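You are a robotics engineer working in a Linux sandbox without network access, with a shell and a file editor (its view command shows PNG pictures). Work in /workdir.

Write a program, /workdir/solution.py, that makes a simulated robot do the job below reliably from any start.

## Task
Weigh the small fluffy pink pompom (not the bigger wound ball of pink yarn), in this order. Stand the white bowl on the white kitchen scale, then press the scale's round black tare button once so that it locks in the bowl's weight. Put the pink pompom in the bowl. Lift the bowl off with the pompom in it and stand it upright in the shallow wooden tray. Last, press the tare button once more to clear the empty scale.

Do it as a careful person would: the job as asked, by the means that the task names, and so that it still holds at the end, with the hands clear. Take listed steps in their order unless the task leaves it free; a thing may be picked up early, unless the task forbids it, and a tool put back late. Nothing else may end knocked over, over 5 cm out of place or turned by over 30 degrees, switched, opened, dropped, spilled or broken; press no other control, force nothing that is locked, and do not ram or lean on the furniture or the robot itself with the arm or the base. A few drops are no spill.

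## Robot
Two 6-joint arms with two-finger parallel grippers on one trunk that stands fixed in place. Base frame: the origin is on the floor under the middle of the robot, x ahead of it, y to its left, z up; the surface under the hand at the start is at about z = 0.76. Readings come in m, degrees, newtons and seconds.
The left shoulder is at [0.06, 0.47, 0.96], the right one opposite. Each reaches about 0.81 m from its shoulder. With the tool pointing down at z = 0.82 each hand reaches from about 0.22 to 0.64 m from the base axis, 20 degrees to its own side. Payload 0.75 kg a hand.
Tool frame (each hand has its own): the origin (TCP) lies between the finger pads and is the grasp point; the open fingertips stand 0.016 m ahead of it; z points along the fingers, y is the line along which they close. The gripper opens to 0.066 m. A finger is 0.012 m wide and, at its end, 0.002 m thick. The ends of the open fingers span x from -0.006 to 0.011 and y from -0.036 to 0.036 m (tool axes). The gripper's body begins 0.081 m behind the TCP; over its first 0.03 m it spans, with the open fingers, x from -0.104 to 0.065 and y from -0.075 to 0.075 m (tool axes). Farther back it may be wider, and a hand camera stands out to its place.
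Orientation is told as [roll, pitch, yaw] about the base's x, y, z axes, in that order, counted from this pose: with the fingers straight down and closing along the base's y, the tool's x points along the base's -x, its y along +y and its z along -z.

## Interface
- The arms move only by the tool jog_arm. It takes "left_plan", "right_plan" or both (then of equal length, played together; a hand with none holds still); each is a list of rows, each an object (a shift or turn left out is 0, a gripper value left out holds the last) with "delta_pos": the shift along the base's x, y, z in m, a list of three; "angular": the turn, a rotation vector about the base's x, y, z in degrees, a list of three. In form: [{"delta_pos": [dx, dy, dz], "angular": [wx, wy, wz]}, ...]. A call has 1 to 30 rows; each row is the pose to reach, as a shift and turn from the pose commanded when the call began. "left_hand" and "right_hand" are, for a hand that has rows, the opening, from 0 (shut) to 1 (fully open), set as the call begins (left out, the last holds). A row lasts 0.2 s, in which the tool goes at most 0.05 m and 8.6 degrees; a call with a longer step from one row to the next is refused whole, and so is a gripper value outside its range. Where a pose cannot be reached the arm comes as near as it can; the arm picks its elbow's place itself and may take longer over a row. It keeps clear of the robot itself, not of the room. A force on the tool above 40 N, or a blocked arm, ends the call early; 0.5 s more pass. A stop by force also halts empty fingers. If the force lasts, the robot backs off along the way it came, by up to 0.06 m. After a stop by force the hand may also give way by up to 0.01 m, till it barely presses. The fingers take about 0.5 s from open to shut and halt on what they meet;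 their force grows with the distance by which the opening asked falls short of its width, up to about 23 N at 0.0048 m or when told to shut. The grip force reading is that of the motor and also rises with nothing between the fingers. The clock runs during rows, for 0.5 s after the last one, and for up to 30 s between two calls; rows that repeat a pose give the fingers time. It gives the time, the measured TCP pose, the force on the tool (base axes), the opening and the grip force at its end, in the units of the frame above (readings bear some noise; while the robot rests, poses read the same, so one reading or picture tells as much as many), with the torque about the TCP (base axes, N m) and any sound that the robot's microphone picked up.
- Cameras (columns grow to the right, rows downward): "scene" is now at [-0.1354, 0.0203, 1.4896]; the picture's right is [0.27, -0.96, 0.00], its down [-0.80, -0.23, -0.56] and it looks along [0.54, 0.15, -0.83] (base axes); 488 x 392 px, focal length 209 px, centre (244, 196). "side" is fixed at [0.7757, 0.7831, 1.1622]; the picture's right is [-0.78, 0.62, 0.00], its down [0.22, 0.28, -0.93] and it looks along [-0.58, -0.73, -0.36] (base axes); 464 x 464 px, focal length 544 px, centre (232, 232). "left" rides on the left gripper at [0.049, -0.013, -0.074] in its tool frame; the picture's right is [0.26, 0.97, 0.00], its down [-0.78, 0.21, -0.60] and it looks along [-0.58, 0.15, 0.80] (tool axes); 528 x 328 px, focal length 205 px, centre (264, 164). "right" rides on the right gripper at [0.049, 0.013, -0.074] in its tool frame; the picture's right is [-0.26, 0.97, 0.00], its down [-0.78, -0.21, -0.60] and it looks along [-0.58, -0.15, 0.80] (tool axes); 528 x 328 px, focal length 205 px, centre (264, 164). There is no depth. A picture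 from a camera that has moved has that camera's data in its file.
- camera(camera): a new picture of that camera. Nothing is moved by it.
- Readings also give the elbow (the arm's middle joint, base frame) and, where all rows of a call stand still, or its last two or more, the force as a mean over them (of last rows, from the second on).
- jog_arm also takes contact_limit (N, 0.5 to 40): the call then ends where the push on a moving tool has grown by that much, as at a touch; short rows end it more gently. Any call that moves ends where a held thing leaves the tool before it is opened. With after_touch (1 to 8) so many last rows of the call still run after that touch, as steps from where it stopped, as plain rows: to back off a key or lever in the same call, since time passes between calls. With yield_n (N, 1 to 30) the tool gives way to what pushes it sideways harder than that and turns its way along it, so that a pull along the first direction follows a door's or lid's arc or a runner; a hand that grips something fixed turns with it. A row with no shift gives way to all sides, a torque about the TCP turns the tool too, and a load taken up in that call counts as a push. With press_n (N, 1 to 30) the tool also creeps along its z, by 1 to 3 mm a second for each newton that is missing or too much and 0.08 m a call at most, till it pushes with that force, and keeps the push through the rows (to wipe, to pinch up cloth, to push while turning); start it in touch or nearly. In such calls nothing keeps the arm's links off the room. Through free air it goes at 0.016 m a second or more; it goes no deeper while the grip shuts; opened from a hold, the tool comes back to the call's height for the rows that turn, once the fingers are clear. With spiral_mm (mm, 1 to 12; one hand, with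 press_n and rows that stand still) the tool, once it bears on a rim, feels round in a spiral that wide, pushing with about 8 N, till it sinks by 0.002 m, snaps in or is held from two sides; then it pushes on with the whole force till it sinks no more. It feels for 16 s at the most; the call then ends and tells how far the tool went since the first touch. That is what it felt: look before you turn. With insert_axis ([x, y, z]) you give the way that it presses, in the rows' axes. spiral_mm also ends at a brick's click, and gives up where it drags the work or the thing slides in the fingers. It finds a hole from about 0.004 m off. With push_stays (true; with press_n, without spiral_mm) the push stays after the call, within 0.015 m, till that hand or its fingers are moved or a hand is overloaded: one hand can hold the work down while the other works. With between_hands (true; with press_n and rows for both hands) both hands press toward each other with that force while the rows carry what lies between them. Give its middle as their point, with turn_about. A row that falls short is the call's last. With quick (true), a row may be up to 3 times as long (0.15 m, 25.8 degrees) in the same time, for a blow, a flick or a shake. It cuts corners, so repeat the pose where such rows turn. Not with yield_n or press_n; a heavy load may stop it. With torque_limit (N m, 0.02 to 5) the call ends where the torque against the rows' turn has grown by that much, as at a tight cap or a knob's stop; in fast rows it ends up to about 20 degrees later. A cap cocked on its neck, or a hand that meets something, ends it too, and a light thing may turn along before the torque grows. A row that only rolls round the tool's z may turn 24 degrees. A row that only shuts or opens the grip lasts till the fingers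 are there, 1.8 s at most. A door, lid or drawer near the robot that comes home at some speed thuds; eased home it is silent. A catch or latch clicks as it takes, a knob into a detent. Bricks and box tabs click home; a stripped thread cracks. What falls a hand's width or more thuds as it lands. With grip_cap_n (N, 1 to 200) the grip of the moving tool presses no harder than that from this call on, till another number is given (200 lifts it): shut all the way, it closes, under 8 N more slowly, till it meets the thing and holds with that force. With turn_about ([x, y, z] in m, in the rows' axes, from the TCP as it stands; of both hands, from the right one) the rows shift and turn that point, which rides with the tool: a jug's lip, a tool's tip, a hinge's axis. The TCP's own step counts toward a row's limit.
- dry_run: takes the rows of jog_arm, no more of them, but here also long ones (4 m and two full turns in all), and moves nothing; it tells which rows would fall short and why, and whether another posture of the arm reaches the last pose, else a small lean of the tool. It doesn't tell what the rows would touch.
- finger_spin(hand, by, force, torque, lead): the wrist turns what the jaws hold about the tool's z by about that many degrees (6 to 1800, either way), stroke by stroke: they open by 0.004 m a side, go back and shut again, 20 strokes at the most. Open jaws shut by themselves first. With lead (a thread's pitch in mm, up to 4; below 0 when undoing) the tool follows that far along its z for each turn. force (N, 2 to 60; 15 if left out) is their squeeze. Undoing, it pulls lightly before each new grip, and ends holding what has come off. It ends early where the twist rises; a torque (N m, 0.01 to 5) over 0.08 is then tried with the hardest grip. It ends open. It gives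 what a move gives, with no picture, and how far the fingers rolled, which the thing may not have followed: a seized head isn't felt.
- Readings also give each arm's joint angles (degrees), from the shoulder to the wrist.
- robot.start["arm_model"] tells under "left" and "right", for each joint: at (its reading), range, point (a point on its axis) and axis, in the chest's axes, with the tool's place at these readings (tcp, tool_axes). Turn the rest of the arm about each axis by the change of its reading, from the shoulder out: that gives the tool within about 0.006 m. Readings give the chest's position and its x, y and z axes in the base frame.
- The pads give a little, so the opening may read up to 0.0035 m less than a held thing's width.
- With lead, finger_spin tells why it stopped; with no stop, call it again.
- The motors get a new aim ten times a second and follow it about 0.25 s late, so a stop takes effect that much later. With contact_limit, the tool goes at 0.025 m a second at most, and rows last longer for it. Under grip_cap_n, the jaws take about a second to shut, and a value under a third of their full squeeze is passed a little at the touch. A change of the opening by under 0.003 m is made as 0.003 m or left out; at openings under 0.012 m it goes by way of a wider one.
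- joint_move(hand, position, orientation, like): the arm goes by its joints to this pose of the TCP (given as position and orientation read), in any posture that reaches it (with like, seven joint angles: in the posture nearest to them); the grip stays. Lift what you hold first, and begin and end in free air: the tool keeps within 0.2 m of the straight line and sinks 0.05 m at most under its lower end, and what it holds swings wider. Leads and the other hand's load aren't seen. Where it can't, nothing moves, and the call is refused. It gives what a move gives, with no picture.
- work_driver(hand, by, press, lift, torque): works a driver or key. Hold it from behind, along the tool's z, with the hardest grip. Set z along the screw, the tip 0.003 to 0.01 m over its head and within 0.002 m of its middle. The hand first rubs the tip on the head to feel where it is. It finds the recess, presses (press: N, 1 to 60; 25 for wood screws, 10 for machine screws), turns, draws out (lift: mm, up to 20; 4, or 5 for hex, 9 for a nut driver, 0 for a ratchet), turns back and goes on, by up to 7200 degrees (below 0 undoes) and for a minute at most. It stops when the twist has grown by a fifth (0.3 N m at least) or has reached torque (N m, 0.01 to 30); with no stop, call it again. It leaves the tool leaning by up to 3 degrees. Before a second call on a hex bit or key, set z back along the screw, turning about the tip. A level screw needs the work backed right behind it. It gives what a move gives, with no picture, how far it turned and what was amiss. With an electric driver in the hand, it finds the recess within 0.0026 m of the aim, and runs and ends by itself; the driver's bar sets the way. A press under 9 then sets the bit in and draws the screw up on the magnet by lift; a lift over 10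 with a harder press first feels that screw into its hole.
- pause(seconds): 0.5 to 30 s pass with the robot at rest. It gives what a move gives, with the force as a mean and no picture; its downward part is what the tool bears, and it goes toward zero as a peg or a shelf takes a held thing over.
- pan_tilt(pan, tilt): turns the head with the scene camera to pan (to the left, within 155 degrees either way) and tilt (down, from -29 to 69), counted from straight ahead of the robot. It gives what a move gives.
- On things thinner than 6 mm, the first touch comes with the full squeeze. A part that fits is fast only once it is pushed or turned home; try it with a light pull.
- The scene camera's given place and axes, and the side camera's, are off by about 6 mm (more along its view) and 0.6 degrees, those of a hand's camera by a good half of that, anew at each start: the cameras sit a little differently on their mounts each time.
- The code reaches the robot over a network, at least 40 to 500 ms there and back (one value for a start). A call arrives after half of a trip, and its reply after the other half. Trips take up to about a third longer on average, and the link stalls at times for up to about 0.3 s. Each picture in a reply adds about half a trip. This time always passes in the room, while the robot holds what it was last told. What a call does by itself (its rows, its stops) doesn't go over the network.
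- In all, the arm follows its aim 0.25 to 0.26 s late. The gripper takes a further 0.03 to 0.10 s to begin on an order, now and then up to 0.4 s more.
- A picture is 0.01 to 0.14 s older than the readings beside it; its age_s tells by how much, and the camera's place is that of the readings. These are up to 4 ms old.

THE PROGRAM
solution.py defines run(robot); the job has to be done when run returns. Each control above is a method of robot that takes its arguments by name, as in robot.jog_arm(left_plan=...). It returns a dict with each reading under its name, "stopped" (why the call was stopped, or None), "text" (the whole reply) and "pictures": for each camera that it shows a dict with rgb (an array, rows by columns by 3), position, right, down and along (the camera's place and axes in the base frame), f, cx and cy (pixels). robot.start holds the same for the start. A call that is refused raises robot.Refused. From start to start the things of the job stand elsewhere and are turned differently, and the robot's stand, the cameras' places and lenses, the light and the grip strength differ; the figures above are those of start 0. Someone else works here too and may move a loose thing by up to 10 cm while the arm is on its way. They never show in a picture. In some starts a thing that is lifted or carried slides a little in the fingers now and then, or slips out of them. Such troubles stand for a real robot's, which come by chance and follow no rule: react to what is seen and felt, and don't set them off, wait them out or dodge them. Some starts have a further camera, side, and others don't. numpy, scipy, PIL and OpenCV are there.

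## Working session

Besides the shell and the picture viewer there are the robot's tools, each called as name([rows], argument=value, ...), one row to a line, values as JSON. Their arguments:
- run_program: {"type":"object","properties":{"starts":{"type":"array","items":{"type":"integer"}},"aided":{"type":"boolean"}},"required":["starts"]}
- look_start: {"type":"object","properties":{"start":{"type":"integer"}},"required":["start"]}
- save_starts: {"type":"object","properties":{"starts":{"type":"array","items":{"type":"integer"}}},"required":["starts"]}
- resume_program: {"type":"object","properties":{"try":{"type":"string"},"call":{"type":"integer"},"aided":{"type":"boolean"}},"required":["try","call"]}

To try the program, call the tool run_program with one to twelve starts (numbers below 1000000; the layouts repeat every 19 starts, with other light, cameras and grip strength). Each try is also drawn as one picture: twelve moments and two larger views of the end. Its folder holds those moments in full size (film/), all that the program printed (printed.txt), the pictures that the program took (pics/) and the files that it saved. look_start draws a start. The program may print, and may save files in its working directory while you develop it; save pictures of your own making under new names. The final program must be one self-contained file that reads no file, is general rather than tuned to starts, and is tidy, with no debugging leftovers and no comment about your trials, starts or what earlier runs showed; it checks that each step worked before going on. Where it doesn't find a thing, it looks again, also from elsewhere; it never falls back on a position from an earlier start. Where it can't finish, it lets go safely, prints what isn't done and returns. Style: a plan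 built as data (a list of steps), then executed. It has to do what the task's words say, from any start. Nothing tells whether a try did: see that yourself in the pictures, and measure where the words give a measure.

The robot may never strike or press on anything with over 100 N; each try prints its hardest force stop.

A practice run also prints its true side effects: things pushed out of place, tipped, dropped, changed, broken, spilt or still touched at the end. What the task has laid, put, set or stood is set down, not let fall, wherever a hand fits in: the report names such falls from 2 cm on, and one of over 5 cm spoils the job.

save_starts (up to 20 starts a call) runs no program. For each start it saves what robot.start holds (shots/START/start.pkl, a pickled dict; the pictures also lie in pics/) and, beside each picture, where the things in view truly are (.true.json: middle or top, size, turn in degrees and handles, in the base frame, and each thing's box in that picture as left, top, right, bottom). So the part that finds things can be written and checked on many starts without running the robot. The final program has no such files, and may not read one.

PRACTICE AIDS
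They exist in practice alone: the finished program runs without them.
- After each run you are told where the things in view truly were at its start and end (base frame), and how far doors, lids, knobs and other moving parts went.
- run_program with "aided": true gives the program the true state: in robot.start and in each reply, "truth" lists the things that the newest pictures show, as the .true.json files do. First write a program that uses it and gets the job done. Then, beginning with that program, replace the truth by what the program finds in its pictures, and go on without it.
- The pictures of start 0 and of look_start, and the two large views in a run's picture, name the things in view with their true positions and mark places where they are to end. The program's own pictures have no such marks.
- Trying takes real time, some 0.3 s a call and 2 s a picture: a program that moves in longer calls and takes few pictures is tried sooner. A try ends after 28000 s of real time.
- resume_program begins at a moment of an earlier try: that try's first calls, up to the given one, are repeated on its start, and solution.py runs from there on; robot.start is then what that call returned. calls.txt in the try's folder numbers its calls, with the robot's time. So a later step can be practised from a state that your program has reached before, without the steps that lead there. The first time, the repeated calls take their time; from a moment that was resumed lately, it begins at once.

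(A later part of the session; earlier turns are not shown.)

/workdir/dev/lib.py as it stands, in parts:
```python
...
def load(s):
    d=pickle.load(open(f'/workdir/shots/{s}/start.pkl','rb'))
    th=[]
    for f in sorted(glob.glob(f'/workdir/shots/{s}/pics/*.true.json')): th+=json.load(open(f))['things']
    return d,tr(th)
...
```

```bash
cd /workdir && ls runs && cut -c1-230 runs/006_start8/trace.txt | sed -n 1,130p
```

```text
002_start0
003_start0
004_start1
004_start14
004_start16
004_start2
004_start4
004_start5
004_start8
004_start9
005_start0
006_start8
007_start8
    calibrate right = [ 0.0014 -0.0029  0.0001]
    calibrate left = [ 0.0035 -0.003  -0.0027]
1 t2 r d [ -51 -193  -26] [ 0 -1  0] {'right_hand': 1.0} -> [0.3026, -0.4174, 1.0505] F [12.2, 2.9, 6.9] w 0.066 [ 12 -21 113   0  88  12] 
2 t4 l d [-45 336  13] [-1  0  0] {'left_hand': 1.0} -> [0.3044, 0.4206, 1.0547] F [12.3, -3.3, 4.3] w 0.066 [ 11 -21 112   1  89  11] 
4 PIC scene [('cere', [0.345, -0.308, 0.794], 0), ('pomp', [0.424, 0.147, 0.78], None), ('wood', [0.381, 0.36, 0.775], 0), ('kitc', [0.43, 0.0, 0.769], 0)]
    search bowl = S([ 0.333  -0.304   0.7682] yaw-0 tilt0 slant[0. 0.] s0.86 v1.00)
    search scale = S([0.4191 0.0036 0.7678] yaw0 tilt0 slant[0. 0.] s0.95 v1.00)
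    search tray = S([0.3724 0.3632 0.7705] yaw109 tilt0 slant[0. 0.] s0.95 v1.00)
    search pompom = S([0.421  0.1519 0.76  ] yaw0 tilt0 slant[0. 0.] s0.95 v1.00)
5 DRY every row is in reach
    choose right = P([ 0.4241 -0.0624  0.829 ] [ 19.   0. -19.])
6 DRY every row is in reach
    choose right = P([ 0.3267 -0.3767  0.811 ] [ 19.  -0. -10.])
7 t8 r d [  18    5 -135] [ 19  -2 -10] {'right_hand': 0.6969696969696969} -> [0.3187, -0.4135, 0.9237] F [2.1, 1.1, 6.5] w 0.046 [ -2 -14 135  22  57  -3] 
8 t9 r d [ 2  2 -9] [0 1 0] {'right_hand': 0.6969696969696969} -> [0.3208, -0.4128, 0.9134] F [1.9, 0.3, 7.7] w 0.046 [ -2 -12 135  23  56  -4] 
9 PIC right [('cere', [0.345, -0.308, 0.794], 0), ('pomp', [0.424, 0.147, 0.78], None), ('wood', [0.381, 0.36, 0.775], 0), ('kitc', [0.43, 0.0, 0.769], 0)]
    search bowl = S([ 0.356  -0.3113  0.7643] yaw-0 tilt0 slant[ 5. -2.] s0.97 v0.49)
10 t10 r d [ 14 -12   2] [ 5 -2  1] {} -> [0.3286, -0.4251, 0.9101] F [-11.7, 1.8, -2.5] w 0.046 [ -8  -9 134  29  58 -15] 
11 t11 r d [6 0 5] [ 0 -1  0] {} -> [0.3357, -0.4262, 0.9162] F [-11.9, 1.1, -3.0] w 0.046 [ -8  -9 133  29  58 -15] 
12 t12 r d [  5  28 -49] [-5  2  0] {} -> [0.3457, -0.3991, 0.8735] F [3.5, -0.5, 6.0] w 0.046 [  1  -2 134  27  47  -7] 
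13 t13 r d [-5  1 -6] [0 1 0] {} -> [0.3415, -0.397, 0.8667] F [2.7, -2.5, 6.9] w 0.046 [  2  -2 135  26  46  -7] 
14 PIC right [('cere', [0.345, -0.308, 0.794], 0), ('pomp', [0.424, 0.147, 0.78], None), ('wood', [0.381, 0.36, 0.775], 0), ('kitc', [0.43, 0.0, 0.769], 0)]
    search bowl = S([ 0.3571 -0.3105  0.766 ] yaw-0 tilt0 slant[ 4. -1.] s1.00 v0.40)
15 t16 r d [  4  18 -50] [ 4 -1  0] {'contact_limit': 12} -> [0.3445, -0.379, 0.8154] F [4.6, -0.3, 6.9] w 0.046 [  3   9 137  40  36 -21] 
    feel right = 0.0018
16 PIC right [('cere', [0.345, -0.308, 0.794], 0), ('pomp', [0.424, 0.147, 0.78], None), ('wood', [0.381, 0.36, 0.775], 0), ('kitc', [0.43, 0.0, 0.769], 0)]
    search bowl = S([ 0.365  -0.3133  0.7628] yaw-0 tilt0 slant[0. 0.] s0.74 v0.35)
17 t17 r d [ 9 -3 -2] [-4  1  0] {'contact_limit': 12} -> [0.3444, -0.3791, 0.8121] F [8.3, 1.1, 0.2] w 0.046 [  4   9 136  37  36 -17] ['stopped in row 2 (right hand): the force on the tool changed by as much as was asked; the co
18 t18 r d [ 9 -3  2] [-2  0  0] {'contact_limit': 12} -> [0.3489, -0.3833, 0.8127] F [-10.0, -2.6, 1.5] w 0.046 [  4   9 136  34  35 -14] 
19 t19 r d [4 1 1] [0 0 0] {'contact_limit': 12} -> [0.3543, -0.3835, 0.8146] F [-12.8, -1.9, 2.5] w 0.046 [  4   9 135  34  35 -13] 
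    feel right = 0.0019
20 PIC right [('cere', [0.345, -0.308, 0.794], 0), ('pomp', [0.424, 0.147, 0.78], None), ('wood', [0.381, 0.36, 0.775], 0), ('kitc', [0.43, 0.0, 0.769], 0)]
    search bowl = None
  !! SETBACK the bowl isn't where it was
21 t21 r d [ -7 -37 109] [0 0 0] {} -> [0.3479, -0.4196, 0.913] F [-0.8, 1.1, -9.4] w 0.046 [ -3  -6 129  23  58  -5] 
22 t23 r d [-48   0 137] [-19   0  10] {'right_hand': 1.0} -> [0.3032, -0.4209, 1.052] F [0.6, -1.2, -9.1] w 0.066 [ 11 -21 113   0  88  11] 
24 PIC scene [('cere', [0.345, -0.308, 0.794], 0), ('pomp', [0.424, 0.147, 0.78], None), ('wood', [0.381, 0.36, 0.775], 0), ('kitc', [0.43, 0.0, 0.769], 0)]
    search bowl = S([ 0.3333 -0.304   0.7684] yaw-1 tilt0 slant[0. 0.] s0.85 v1.00)
    search scale = S([0.4196 0.0037 0.7675] yaw0 tilt0 slant[0. 0.] s0.94 v1.00)
    search tray = S([0.3724 0.3632 0.7705] yaw108 tilt0 slant[0. 0.] s0.94 v1.00)
    search pompom = S([0.4212 0.1519 0.76  ] yaw0 tilt0 slant[0. 0.] s0.94 v1.00)
25 DRY every row is in reach
    choose right = P([ 0.4243 -0.0623  0.829 ] [ 19.   0. -19.])
26 DRY every row is in reach
    choose right = P([ 0.3267 -0.3767  0.811 ] [ 19.  -0. -10.])
27 t26 r d [  17    9 -137] [ 19  -1 -11] {'right_hand': 0.6969696969696969} -> [0.3205, -0.4109, 0.9277] F [1.8, 1.2, 6.6] w 0.046 [ -1 -15 134  22  57  -2] 
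28 t27 r d [  0  -1 -13] [1 2 0] {'right_hand': 0.6969696969696969} -> [0.3208, -0.4112, 0.9146] F [1.0, -0.1, 6.9] w 0.046 [ -2 -12 135  23  56  -4] 
29 PIC right [('cere', [0.345, -0.308, 0.794], 0), ('pomp', [0.424, 0.147, 0.78], None), ('wood', [0.381, 0.36, 0.775], 0), ('kitc', [0.43, 0.0, 0.769], 0)]
    search bowl = S([ 0.3564 -0.3115  0.7632] yaw-0 tilt0 slant[ 6. -2.] s0.97 v0.50)
30 t28 r d [ 15 -14   0] [ 5 -1  1] {} -> [0.3286, -0.4244, 0.9089] F [-11.6, 2.2, -1.5] w 0.046 [ -8  -8 134  29  58 -14] 
31 t29 r d [ 7 -1  5] [ 0 -1  0] {} -> [0.3374, -0.4264, 0.9136] F [-11.5, 3.6, -1.8] w 0.046 [ -9  -8 133  30  58 -15] 
32 t30 r d [  4  28 -47] [-6  1  0] {} -> [0.349, -0.4008, 0.8731] F [3.0, -0.7, 6.7] w 0.046 [  1  -2 134  27  47  -8] 
33 t31 r d [-8  3 -7] [0 1 0] {} -> [0.3406, -0.3978, 0.8647] F [2.9, -1.4, 6.8] w 0.046 [  2  -1 135  26  45  -7] 
34 PIC right [('cere', [0.345, -0.308, 0.794], 0), ('pomp', [0.424, 0.147, 0.78], None), ('wood', [0.381, 0.36, 0.775], 0), ('kitc', [0.43, 0.0, 0.769], 0)]
    search bowl = S([ 0.3615 -0.3097  0.7654] yaw-0 tilt0 slant[4. 0.] s0.93 v0.40)
35 t34 r d [  9  19 -48] [4 0 0] {'contact_limit': 12} -> [0.3476, -0.3778, 0.8157] F [0.0, -0.8, 5.4] w 0.046 [  3  10 136  39  38 -20] 
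    feel right = 0.0022
36 PIC right [('cere', [0.345, -0.308, 0.794], 0), ('pomp', [0.424, 0.147, 0.78], None), ('wood', [0.381, 0.36, 0.775], 0), ('kitc', [0.43, 0.0, 0.769], 0)]
    search bowl = S([ 0.3645 -0.3128  0.7635] yaw-0 tilt0 slant[-0.  0.] s0.73 v0.35)
37 t37 r d [0 0 0] [0 0 0] {'right_hand': 0.0, 'grip_cap_n': 200} -> [0.3492, -0.3779, 0.8155] F [3.6, -2.3, 6.6] w 0.01 [  3  10 136  40  38 -19] 
38 t38 r d [ 0  0 38] [0 0 0] {} -> [0.3393, -0.3791, 0.8391] F [-1.7, -0.7, -14.3] w 0.01 [  3   5 135  34  44 -12] 
39 t39 r d [10  1 14] [ 0 -2 -1] {} -> [0.3495, -0.378, 0.8533] F [0.9, 0.5, -13.3] w 0.01 [  3   3 134  33  45 -11] 
40 PIC right [('cere', [0.345, -0.308, 0.832], 3), ('pomp', [0.424, 0.147, 0.78], None), ('wood', [0.381, 0.36, 0.775], 0), ('kitc', [0.43, 0.0, 0.769], 0)]
    hold_on_bowl right = P([-0.0117 -0.0697  0.0496] [ 20.   3. -10.])
41 t40 r d [ 0 -1 -1] [1 2 0] {} -> [0.3514, -0.378, 0.8593] F [-11.0, 0.2, -4.8] w 0.01 [  2   3 132  34  47 -12] 
42 t41 r d [-2 -1 -6] [0 1 0] {} -> [0.3514, -0.3799, 0.8559] F [-12.5, 0.6, -1.4] w 0.01 [  2   4 132  34  47 -12] 
43 t46 r d [ 97 315  -3] [ 0  1 -8] {} -> [0.4496, -0.0702, 0.8451] F [-16.3, -14.3, -1.2] w 0.01 [41 37 80 20 47 49] 
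44 t47 r d [-2  5  8] [1 0 0] {} -> [0.4475, -0.0669, 0.8457] F [-10.8, -9.6, -3.8] w 0.01 [41 37 80 21 47 49] 
45 t48 r d [0 2 7] [ 1 -1  0] {} -> [0.4469, -0.0652, 0.8461] F [1.6, 1.1, -4.7] w 0.01 [41 37 80 21 47 48] 
46 PIC right [('cere', [0.456, 0.009, 0.828], 3), ('pomp', [0.424, 0.147, 0.78], None), ('wood', [0.381, 0.36, 0.775], 0), ('kitc', [0.43, 0.0, 0.769], 0)]
    hold_on_bowl right = P([-0.012  -0.0699  0.0499] [ 20.   3. -10.])
47 PIC scene [('cere', [0.456, 0.009, 0.828], 3), ('pomp', [0.424, 0.147, 0.78], None), ('wood', [0.381, 0.36, 0.775], 0), ('kitc', [0.43, 0.0, 0.769], 0)]
    search bowl = S([0.4502 0.016  0.7935] yaw-0 tilt0 slant[0. 0.] s0.80 v0.89)
    search scale = S([0.4212 0.0036 0.7634] yaw0 tilt0 slant[0. 0.] s0.93 v0.75)
    seat_from scale = [-0.0064 -0.0125 -0.    ]
48 t50 r d [ -6 -12   7] [0 0 0] {} -> [0.4383, -0.0748, 0.8458] F [17.1, 15.9, -7.5] w 0.01 [41 35 84 22 45 46] 
49 t50 r d [ 3 -3  8] [ 0 -1  0] {} -> [0.442, -0.0779, 0.8533] F [13.2, 12.0, -10.1] w 0.01 [40 34 84 22 45 46] 
50 PIC right [('cere', [0.451, -0.003, 0.835], 3), ('pomp', [0.424, 0.147, 0.78], None), ('wood', [0.381, 0.36, 0.775], 0), ('kitc', [0.43, 0.0, 0.769], 0)]
    hold_on_bowl right = P([-0.012  -0.07    0.0502] [ 20.   2. -10.])
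51 PIC scene [('cere', [0.451, -0.003, 0.835], 3), ('pomp', [0.424, 0.147, 0.78], None), ('wood', [0.381, 0.36, 0.775], 0), ('kitc', [0.43, 0.0, 0.769], 0)]
    search bowl = S([0.4438 0.0029 0.8018] yaw-0 tilt0 slant[0. 0.] s0.75 v0.93)
    search scale = S([0.4211 0.0043 0.7633] yaw1 tilt0 slant[0. 0.] s0.92 v0.80)
    seat_from scale = [-0.0018  0.0017 -0.    ]
52 t52 r d [ -2   2 -10] [ 0 -1  0] {} -> [0.4426, -0.0788, 0.8501] F [14.4, 11.4, -5.7] w 0.01 [40 34 85 22 44 46] 
53 t53 r d [-2  2 -6] [-1  0  0] {} -> [0.4406, -0.0754, 0.8489] F [4.2, 3.1, -4.3] w 0.01 [41 34 85 21 43 47] 
54 t53 r d [ 0 -1 -5] [0 1 0] {} -> [0.4394, -0.076, 0.8484] F [-3.9, -3.2, -1.7] w 0.01 [41 34 85 21 43 47] 
55 t55 r d [  1   0 -40] [0 1 0] {'contact_limit': 6} -> [0.4381, -0.0745, 0.839] F [0.4, -0.6, -4.1] w 0.01 [41 35 85 22 43 45] ['stopped in row 4 (right hand): the force on the tool changed by as much as was asked; the commanded
56 t56 r d [  2  -2 -30] [ 0  0 -1] {'contact_limit': 6} -> [0.4394, -0.0739, 0.8378] F [-0.4, -0.9, -1.8] w 0.01 [41 35 85 22 42 45] ['stopped in row 4 (right hand): the force on the tool changed by as much as was asked; the comm
57 t58 r d [  1  -2 -29] [-1  0  0] {'contact_limit': 6} -> [0.4405, -0.0739, 0.8311] F [-2.4, -1.5, -1.7] w 0.01 [41 36 85 23 41 46] ['stopped in row 4 (right hand): the force on the tool changed by as much as was asked; the comm
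58 t59 r d [  0  -2 -22] [0 0 0] {'contact_limit': 6} -> [0.4403, -0.0741, 0.8311] F [-3.6, -2.7, -0.5] w 0.01 [41 36 85 23 42 46] ['stopped in row 3 (right hand): the force on the tool changed by as much as was asked; the command
59 t60 r d [  0  -2 -22] [0 0 0] {'contact_limit': 6} -> [0.4407, -0.0739, 0.8308] F [-2.1, -1.7, 0.4] w 0.01 [41 36 85 23 41 46] ['stopped in row 4 (right hand): the force on the tool changed by as much as was asked; the commande
    feel right = 0.0223
60 t62 r d [0 0 0] [0 0 0] {'right_hand': 0.6969696969696969, 'grip_cap_n': 200} -> [0.4387, -0.075, 0.8307] F [-10.9, -8.7, -1.2] w 0.0458 [41 36 85 22 42 46] 
61 t64 r d [ -7 -40  91] [0 0 0] {} -> [0.4355, -0.1105, 0.9132] F [13.6, 11.7, -3.0] w 0.0458 [38 25 87 20 53 47] 
62 t66 r d [-136 -310  137] [-24   0  19] {'right_hand': 1.0} -> [0.3052, -0.4169, 1.067] F [11.0, 3.8, 4.1] w 0.066 [ 11 -21 110   2  90  10] 
64 PIC scene [('cere', [0.452, 0.001, 0.812], 0), ('pomp', [0.424, 0.147, 0.78], None), ('wood', [0.381, 0.36, 0.775], 0), ('kitc', [0.43, 0.0, 0.769], 0)]
    search bowl = S([0.4561 0.0056 0.7727] yaw-0 tilt0 slant[0. 0.] s0.94 v1.00)
    search scale = S([0.421  0.0036 0.7636] yaw0 tilt0 slant[0. 0.] s0.92 v0.80)
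    search tray = S([0.3725 0.3634 0.7702] yaw108 tilt0 slant[0. 0.] s0.94 v1.00)
    search pompom = S([0.4209 0.1513 0.76  ] yaw0 tilt0 slant[0. 0.] s0.96 v1.00)
    seated bowl scale = True
    attempt  = None
66 PIC scene [('cere', [0.452, 0.001, 0.812], 0), ('pomp', [0.424, 0.147, 0.78], None), ('wood', [0.381, 0.36, 0.775], 0), ('kitc', [0.43, 0.0, 0.769], 0)]
    search bowl = S([0.4441 0.0047 0.7859] yaw-1 tilt0 slant[0. 0.] s0.96 v1.00)
    search scale = S([0.4211 0.0036 0.7634] yaw0 tilt0 slant[0. 0.] s0.92 v0.79)
    search tray = S([0.3725 0.3633 0.7703] yaw108 tilt0 slant[0. 0.] s0.95 v1.00)
    search pompom = S([0.421  0.1516 0.76  ] yaw0 tilt0 slant[0. 0.] s0.96 v1.00)
    seated bowl scale = True
67 DRY every row is in reach
    choose right = P([ 0.3379 -0.0515  0.781 ] [ 5. -6. 15.])
68 t73 r d [  27  353 -171] [ 4 -5 15] {'right_hand': 0.0} -> [0.3276, -0.0732, 0.8953] F [-8.7, -13.9, 0.1] w 0.0 [56 24 89 -1 60 42] 
69 t74 r d [4 9 1] [1 0 0] {'right_hand': 0.0} -> [0.3319, -0.0635, 0.8946] F [-10.6, -15.6, -1.3] w 0.0 [56 26 86  0 60 42] 
70 PIC right [('cere', [0.452, 0.001, 0.812], 0), ('pomp', [0.424, 0.147, 0.78], None), ('wood', [0.381, 0.36, 0.775], 0), ('kitc', [0.43, 0.0, 0.769], 0)]
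    search scale's button = S([ 0.4281 -0.0129  0.7595] yaw-6 tilt0 slant[2. 1.] s1.00 v1.00)
71 t76 r d [  0 -10   1] [ 2  1 -6] {} -> [0.3302, -0.0707, 0.8821] F [12.3, 18.1, -2.1] w 0.0 [55 26 89  1 58 45] 
72 t76 r d [ 1 -3 13] [ 1 -1 -1] {} -> [0.3328, -0.0725, 0.8955] F [9.7, 16.0, -2.5] w 0.0 [55 24 89  2 58 46] 
    text_width  = 0.048
73 t78 r d [  3   9 -64] [-2 -1  0] {} -> [0.3363, -0.0644, 0.8502] F [1.2, -0.2, 4.1] w 0.0 [56 29 91 -1 51 48] 
74 t78 r d [ -1   1 -19] [-1  1  1] {} -> [0.3339, -0.0664, 0.8286] F [-4.4, -6.5, 3.9] w 0.0 [56 31 91 -1 50 48] 
75 t79 r d [1 3 3] [0 0 0] {} -> [0.3343, -0.0648, 0.8286] F [-9.6, -13.8, 1.9] w 0.0 [56 31 90 -1 50 48] 
76 PIC right [('cere', [0.452, 0.001, 0.812], 0), ('pomp', [0.424, 0.147, 0.78], None), ('wood', [0.381, 0.36, 0.775], 0), ('kitc', [0.43, 0.0, 0.769], 0)]
    search scale's button = S([ 0.4332 -0.0165  0.7596] yaw-7 tilt0 slant[1. 1.] s0.82 v0.90)
77 t82 r d [ 12   7 -67] [ 1  1 -1] {'contact_limit': 8} -> [0.338, -0.0606, 0.7944] F [-3.2, -4.2, -0.3] w 0.0 [56 36 90  0 46 47] ['heard: click', 'stopped in row 10 (right hand): the force on the tool changed by as much as was 
78 t84 r d [ -3 -15 101] [ 1  0 -1] {} -> [0.3342, -0.0766, 0.8813] F [-3.1, -1.2, -8.8] w 0.0 [55 26 89  1 59 46] 
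79 t85 r d [ 1  1 14] [ 2 -1  0] {} -> [0.3361, -0.0747, 0.8959] F [1.8, 2.6, -6.1] w 0.0 [55 24 89  1 59 46] 
81 PIC right [('cere', [0.452, 0.001, 0.812], 0), ('pomp', [0.424, 0.147, 0.78], None), ('wood', [0.381, 0.36, 0.775], 0), ('kitc', [0.43, 0.0, 0.769], 0)]
    search scale's button = S([ 0.4304 -0.0125  0.7605] yaw-6 tilt0 slant[2. 2.] s1.00 v1.00)
    text_width  = 0.028
    attempt  = None
82 t89 r d [ -36 -346  153] [-7  5 -8] {'right_hand': 1.0} -> [0.3013, -0.4148, 1.0654] F [0.6, 1.6, -8.5] w 0.0658 [ 11 -22 111   2  90  11] 
```

```bash
cd /workdir && cut -c1-200 runs/006_start8/trace.txt | sed -n 130,215p; grep -m1 -A0 "stopped in" -r runs/006_start8/trace.txt | cut -c1-400; python3 - <<'E'
import pickle
s,log=pickle.load(open('/workdir/runs/006_start8/rec.pkl','rb'))
for n,kw,r in log:
    if r.get('stopped'):
        print(r['text'][:900]); break
E
```

```text
82 t89 r d [ -36 -346  153] [-7  5 -8] {'right_hand': 1.0} -> [0.3013, -0.4148, 1.0654] F [0.6, 1.6, -8.5] w 0.0658 [ 11 -22 111   2  90  11] 
84 PIC scene [('cere', [0.452, 0.001, 0.812], 0), ('pomp', [0.424, 0.147, 0.78], None), ('wood', [0.381, 0.36, 0.775], 0), ('kitc', [0.43, 0.0, 0.769], 0)]
    search bowl = S([0.4439 0.0047 0.7861] yaw-1 tilt0 slant[0. 0.] s0.96 v1.00)
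    search scale = S([0.4209 0.0037 0.7637] yaw0 tilt0 slant[0. 0.] s0.94 v0.79)
    search tray = S([0.3722 0.3631 0.7708] yaw108 tilt0 slant[0. 0.] s0.94 v1.00)
    search pompom = S([0.4202 0.1512 0.76  ] yaw0 tilt0 slant[0. 0.] s0.96 v1.00)
    seated bowl scale = True
85 DRY every row is in reach
    choose left = P([0.4202 0.1512 0.783 ] [  0.   0. -45.])
86 DRY every row is in reach
    choose left = P([0.4513 0.0048 0.816 ] [ -1. -14. -45.])
87 t94 l d [ 116 -269 -132] [  1   0 -45] {'left_hand': 1.0} -> [0.4151, 0.1587, 0.9172] F [-15.2, 13.5, -3.4] w 0.066 [41 26 80  0 74 -3] 
88 t95 l d [ 5 -8  6] [ 0  0 -1] {'left_hand': 1.0} -> [0.4214, 0.1512, 0.9221] F [-14.9, 13.9, -4.0] w 0.066 [41 28 77  0 75 -4] 
89 PIC left [('cere', [0.452, 0.001, 0.812], 0), ('pomp', [0.424, 0.147, 0.78], None), ('wood', [0.381, 0.36, 0.775], 0), ('kitc', [0.43, 0.0, 0.769], 0)]
    search pompom = S([0.4215 0.1356 0.76  ] yaw0 tilt0 slant[0. 0.] s0.94 v1.00)
90 t96 l d [  1 -15   0] [0 0 0] {} -> [0.4228, 0.1357, 0.9223] F [-15.4, 15.1, -3.9] w 0.066 [43 30 73  0 77 -3] 
91 t97 l d [ -1   0 -79] [0 0 0] {'left_hand': 1.0} -> [0.4219, 0.1317, 0.8499] F [4.6, -3.3, 5.9] w 0.066 [43 35 80  0 65 -2] 
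92 t98 l d [ 0  4 -7] [0 0 0] {'left_hand': 1.0} -> [0.4202, 0.1339, 0.8426] F [2.2, -2.5, 4.9] w 0.066 [43 35 80  0 64 -2] 
93 PIC left [('cere', [0.452, 0.001, 0.812], 0), ('pomp', [0.424, 0.147, 0.78], None), ('wood', [0.381, 0.36, 0.775], 0), ('kitc', [0.43, 0.0, 0.769], 0)]
    search pompom = S([0.4213 0.1396 0.76  ] yaw0 tilt0 slant[0. 0.] s0.96 v1.00)
94 t101 l d [  2   6 -59] [0 0 0] {'contact_limit': 12} -> [0.4233, 0.1394, 0.784] F [4.1, -3.6, 5.8] w 0.066 [42 41 83  0 57 -3] 
    feel left = 0.0023
95 PIC left [('cere', [0.452, 0.001, 0.812], 0), ('pomp', [0.424, 0.147, 0.78], None), ('wood', [0.381, 0.36, 0.775], 0), ('kitc', [0.43, 0.0, 0.769], 0)]
    search pompom = S([0.4206 0.1431 0.76  ] yaw0 tilt0 slant[0. 0.] s0.97 v1.00)
96 t108 l d [0 0 0] [0 0 0] {'left_hand': 0.0, 'grip_cap_n': 5} -> [0.4224, 0.1422, 0.7799] F [-5.6, 5.1, 3.1] w 0.0104 [42 41 83  0 57 -3] 
97 t110 l d [  1  -1 121] [0 0 0] {} -> [0.421, 0.1434, 0.881] F [-2.1, 3.4, -8.4] w 0.0104 [42 33 76  0 74 -3] 
98 t111 l d [ 2 -3 20] [-1 -1  0] {} -> [0.424, 0.1402, 0.9004] F [-2.2, 2.2, -9.2] w 0.0104 [42 31 75  0 74 -3] 
99 t112 l d [  15 -131   -2] [-12 -10   0] {} -> [0.4406, 0.01, 0.9149] F [-15.5, 21.1, -3.2] w 0.0104 [50 42 54  0 68  6] 
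100 t113 l d [ -2  -1 -16] [1 1 0] {} -> [0.439, 0.0083, 0.899] F [-17.1, 21.3, -1.4] w 0.0104 [51 44 54  0 67  6] 
101 PIC left [('cere', [0.452, 0.001, 0.812], 0), ('pomp', [0.442, 0.012, 0.897], None), ('wood', [0.381, 0.36, 0.775], 0), ('kitc', [0.43, 0.0, 0.769], 0)]
    search bowl = S([ 0.4491 -0.0023  0.7814] yaw-1 tilt0 slant[-3.  0.] s0.89 v0.47)
102 t115 l d [  4   1 -32] [-2  1  0] {} -> [0.4413, 0.0039, 0.8742] F [3.7, -5.7, 5.8] w 0.0104 [50 45 58  2 61  5] 
103 t116 l d [ 0  5 -7] [0 1 0] {} -> [0.4427, 0.0082, 0.8673] F [3.6, -5.7, 5.8] w 0.0104 [50 45 59  2 61  4] 
104 PIC left [('cere', [0.452, 0.001, 0.812], 0), ('pomp', [0.445, 0.012, 0.864], None), ('wood', [0.381, 0.36, 0.775], 0), ('kitc', [0.43, 0.0, 0.769], 0)]
    search bowl = S([ 0.4499 -0.0021  0.7809] yaw-1 tilt0 slant[-3.  0.] s0.95 v0.42)
105 t118 l d [  8 -11 -48] [0 0 0] {'contact_limit': 12} -> [0.4427, 0.0087, 0.8404] F [0.7, -2.0, -3.6] w 0.0104 [50 48 59  3 59  4] ['stopped in row 4 (left hand): the force on the tool changed by a
106 t119 l d [  7 -11 -22] [-1 -1  0] {'contact_limit': 12} -> [0.4433, 0.0072, 0.841] F [0.9, -1.2, -0.7] w 0.0104 [50 48 59  3 59  4] ['stopped in row 2 (left hand): the force on the tool changed by
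107 t120 l d [  7  -9 -22] [ 0 -1  0] {'contact_limit': 12} -> [0.4443, 0.0063, 0.8393] F [5.0, -7.7, -0.1] w 0.0104 [50 48 58  3 59  4] ['stopped in row 2 (left hand): the force on the tool changed b
108 t122 l d [  6  -8 -20] [ 0 -1  0] {'contact_limit': 12} -> [0.4445, 0.0074, 0.8314] F [14.2, -16.5, -1.1] w 0.0104 [50 48 59  2 58  4] ['stopped in row 3 (left hand): the force on the tool changed
109 t123 l d [  5  -9 -13] [-1 -1  0] {'contact_limit': 12} -> [0.4441, 0.0061, 0.8299] F [10.6, -13.5, -1.0] w 0.0104 [50 49 59  2 57  4] ['stopped in row 3 (left hand): the force on the tool changed
110 t124 l d [  6  -8 -11] [-1  0  0] {'contact_limit': 12} -> [0.4442, 0.0059, 0.829] F [12.2, -13.1, 1.5] w 0.0104 [50 49 59  2 58  4] ['stopped in row 2 (left hand): the force on the tool changed b
111 t125 l d [  6  -8 -10] [-1  0  0] {'contact_limit': 12} -> [0.4454, 0.0044, 0.8291] F [7.4, -10.1, -0.5] w 0.0104 [50 49 59  3 57  4] ['stopped in row 2 (left hand): the force on the tool changed 
    feel left = 0.0129
  !! SETBACK the pompom doesn't get down into the bowl
112 t127 l d [0 0 0] [0 0 0] {} -> [0.444, 0.0055, 0.8266] F [11.3, -15.0, 0.8] w 0.0104 [50 49 59  3 57  4] 
113 t128 l d [-6  3 72] [ 2 -1  0] {} -> [0.4393, 0.0106, 0.8817] F [-2.3, 4.4, -8.2] w 0.0104 [51 45 55  0 67  6] 
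114 t130 l d [-1 -2 17] [-1 -1  0] {} -> [0.4389, 0.0075, 0.8992] F [-1.9, 3.6, -9.2] w 0.0104 [51 44 54 -1 68  6] 
115 t132 l d [-15 133   1] [11 10  0] {} -> [0.4254, 0.1353, 0.9156] F [13.9, -14.4, -1.7] w 0.0104 [42 30 74  0 75 -3] 
116 t133 l d [ -1   5 -15] [2 1 0] {} -> [0.4232, 0.1403, 0.9095] F [9.4, -9.0, 2.3] w 0.0104 [42 30 75  0 75 -3] 
117 t134 l d [ 1  0 -9] [0 0 0] {} -> [0.4245, 0.1405, 0.9086] F [4.6, -4.7, 6.1] w 0.0104 [42 30 75  0 75 -3] 
118 t136 l d [  -2    2 -117] [0 0 0] {} -> [0.4228, 0.1418, 0.7937] F [5.8, -4.1, 5.4] w 0.0104 [42 39 83  0 58 -3] 
119 t137 l d [  0   0 -14] [0 0 0] {'contact_limit': 6} -> [0.4212, 0.1441, 0.778] F [-1.7, 3.5, 5.2] w 0.0104 [42 41 83  0 57 -3] 
    feel left = 0.0029
120 t139 l d [0 0 0] [0 0 0] {'left_hand': 0.7575757575757576, 'grip_cap_n': 200} -> [0.4211, 0.1442, 0.7776] F [-0.4, 0.9, 4.6] w 0.0504 [42 41 83  0 57 -3] 
121 t141 l d [  2  -3 152] [0 0 0] {} -> [0.4214, 0.1442, 0.9055] F [-2.4, 2.4, -8.7] w 0.0504 [42 32 73  0 78 -3] 
122 t143 l d [-121  276  145] [-2 -3 45] {'left_hand': 1.0} -> [0.3066, 0.4114, 1.0727] F [10.2, -4.2, 5.8] w 0.066 [ 14 -21 109  -1  90  14] 
124 PIC scene [('cere', [0.452, 0.001, 0.812], 0), ('pomp', [0.425, 0.15, 0.78], None), ('wood', [0.381, 0.36, 0.775], 0), ('kitc', [0.43, 0.0, 0.769], 0)]
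    search bowl = S([0.4437 0.0045 0.7861] yaw-1 tilt0 slant[0. 0.] s0.96 v1.00)
    search scale = S([0.4213 0.0037 0.7634] yaw-0 tilt0 slant[0. 0.] s0.95 v0.79)
    search tray = S([0.3727 0.3634 0.7703] yaw109 tilt0 slant[0. 0.] s0.93 v1.00)
    search pompom = S([0.4235 0.1542 0.76  ] yaw0 tilt0 slant[0. 0.] s0.99 v1.00)
    seated bowl scale = True
125 DRY every row is in reach
    choose left = P([0.4235 0.1542 0.783 ] [  0.   0. -45.])
126 DRY every row is in reach
    choose left = P([0.4511 0.0046 0.816 ] [ -1. -14. -45.])
127 t148 l d [ 117 -257 -150] [  1   2 -45] {'left_hand': 1.0} -> [0.4181, 0.1636, 0.9215] F [-15.4, 12.4, -3.3] w 0.066 [40 26 80  0 74 -4] 
128 t149 l d [ 5 -9  2] [ 0  0 -1] {'left_hand': 1.0} -> [0.4254, 0.1522, 0.9226] F [-14.8, 14.0, -3.6] w 0.066 [41 28 76  0 76 -4] 
129 PIC left [('cere', [0.452, 0.001, 0.812], 0), ('pomp', [0.425, 0.15, 0.78], None), ('wood', [0.381, 0.36, 0.775], 0), ('kitc', [0.43, 0.0, 0.769], 0)]
    search pompom = S([0.4231 0.1386 0.76  ] yaw0 tilt0 slant[0. 0.] s0.95 v1.00)
130 t150 l d [ -1 -13   0] [0 0 0] {} -> [0.4224, 0.1388, 0.9221] F [-15.4, 14.9, -3.7] w 0.066 [42 29 74  0 76 -3] 
131 t152 l d [  1   0 -79] [0 0 0] {'left_hand': 1.0} -> [0.4251, 0.1363, 0.8496] F [3.5, -4.5, 6.6] w 0.066 [42 35 80  0 65 -3] 
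132 t152 l d [-2  2 -7] [0 0 0] {'left_hand': 1.0} -> [0.4229, 0.1383, 0.8416] F [3.6, -3.4, 5.6] w 0.066 [42 35 81  0 64 -3] 
133 PIC left [('cere', [0.452, 0.001, 0.812], 0), ('pomp', [0.425, 0.15, 0.78], None), ('wood', [0.381, 0.36, 0.775], 0), ('kitc', [0.43, 0.0, 0.769], 0)]
    search pompom = S([0.4229 0.1429 0.76  ] yaw0 tilt0 slant[0. 0.] s0.96 v1.00)
134 t155 l d [  1   4 -59] [0 0 0] {'contact_limit': 12} -> [0.4217, 0.1422, 0.7836] F [3.5, -3.9, 6.2] w 0.066 [42 40 84  0 56 -2] 
    feel left = 0.0016
135 PIC left [('cere', [0.452, 0.001, 0.812], 0), ('pomp', [0.425, 0.15, 0.78], None), ('wood', [0.381, 0.36, 0.775], 0), ('kitc', [0.43, 0.0, 0.769], 0)]
    search pompom = S([0.4226 0.1461 0.76  ] yaw0 tilt0 slant[0. 0.] s0.97 v1.00)
136 t161 l d [0 0 0] [0 0 0] {'left_hand': 0.0, 'grip_cap_n': 5} -> [0.4206, 0.144, 0.7806] F [-2.1, -0.1, 3.2] w 0.0102 [42 40 84  0 56 -3] 
137 t164 l d [  0  -1 120] [0 0 0] {} -> [0.4189, 0.1454, 0.8811] F [-1.9, 2.5, -9.2] w 0.01 [42 32 78  0 73 -3] 
138 t164 l d [ 2 -2 20] [-2 -2  0] {} -> [0.4214, 0.1428, 0.9006] F [-2.2, 2.1, -8.6] w 0.01 [42 30 77  0 74 -3] 
139 t166 l d [  16 -134   -2] [-11 -10   0] {} -> [0.439, 0.0104, 0.9158] F [-16.0, 20.5, -2.1] w 0.01 [51 42 56 -1 67  6] 
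140 t167 l d [ -2  -1 -17] [1 2 0] {} -> [0.438, 0.0082, 0.898] F [-17.3, 22.8, -4.4] w 0.01 [51 44 55  0 67  6] 
141 PIC left [('cere', [0.452, 0.001, 0.812], 0), ('pomp', [0.442, 0.011, 0.896], None), ('wood', [0.381, 0.36, 0.775], 0), ('kitc', [0.43, 0.0, 0.769], 0)]
    search bowl = S([ 0.45   -0.002   0.7811] yaw-1 tilt0 slant[-3.  1.] s0.91 v0.46)
17 t17 r d [ 9 -3 -2] [-4  1  0] {'contact_limit': 12} -> [0.3444, -0.3791, 0.8121] F [8.3, 1.1, 0.2] w 0.046 [  4   9 136  37  36 -17] ['stopped in row 2 (right hand): the force on the tool changed by as much as was asked; the commanded pose now l']
time_s: 17.4
left_position: [0.3022, 0.4222, 1.0536]
left_orientation: [-0.7, 0.4, 0.1]
left_ft_force: [-4.0, 0.9, -2.5]
left_torque: [-0.14, -0.18, 0.01]
left_width: 0.066
left_finger_force: 0.1
left_joint angles: [10.5, -21.0, 0.0, 112.6, 0.8, 88.7, 10.6]
left_elbow: [0.0091, 0.4801, 1.261]
right_position: [0.3444, -0.3791, 0.8121]
right_orientation: [21.0, 0.8, -9.9]
right_ft_force: [8.3, 1.1, 0.2]
right_torque: [-0.01, 0.07, 0.08]
right_width: 0.046
right_finger_force: 0.1
right_joint angles: [4.1, 9.2, 0.0, 136.5, 37.1, 35.6, -16.7]
right_elbow: [0.167, -0.4621, 1.247]
right joints allow a turn about the tool's z of: [190.0, -150.0]
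chest position: [0.0, -0.0, 0.9601]
chest axes: [[1.0, 0.0, 0.0], [0.0, 1.0, 0.0], [0.0, 0.0, 1.0]]
head pan, tilt: [0.1, 58.0]
stopped in row 2 (right hand): the force on the tool changed by as much as was asked; the commanded pose now lies on the row's
```

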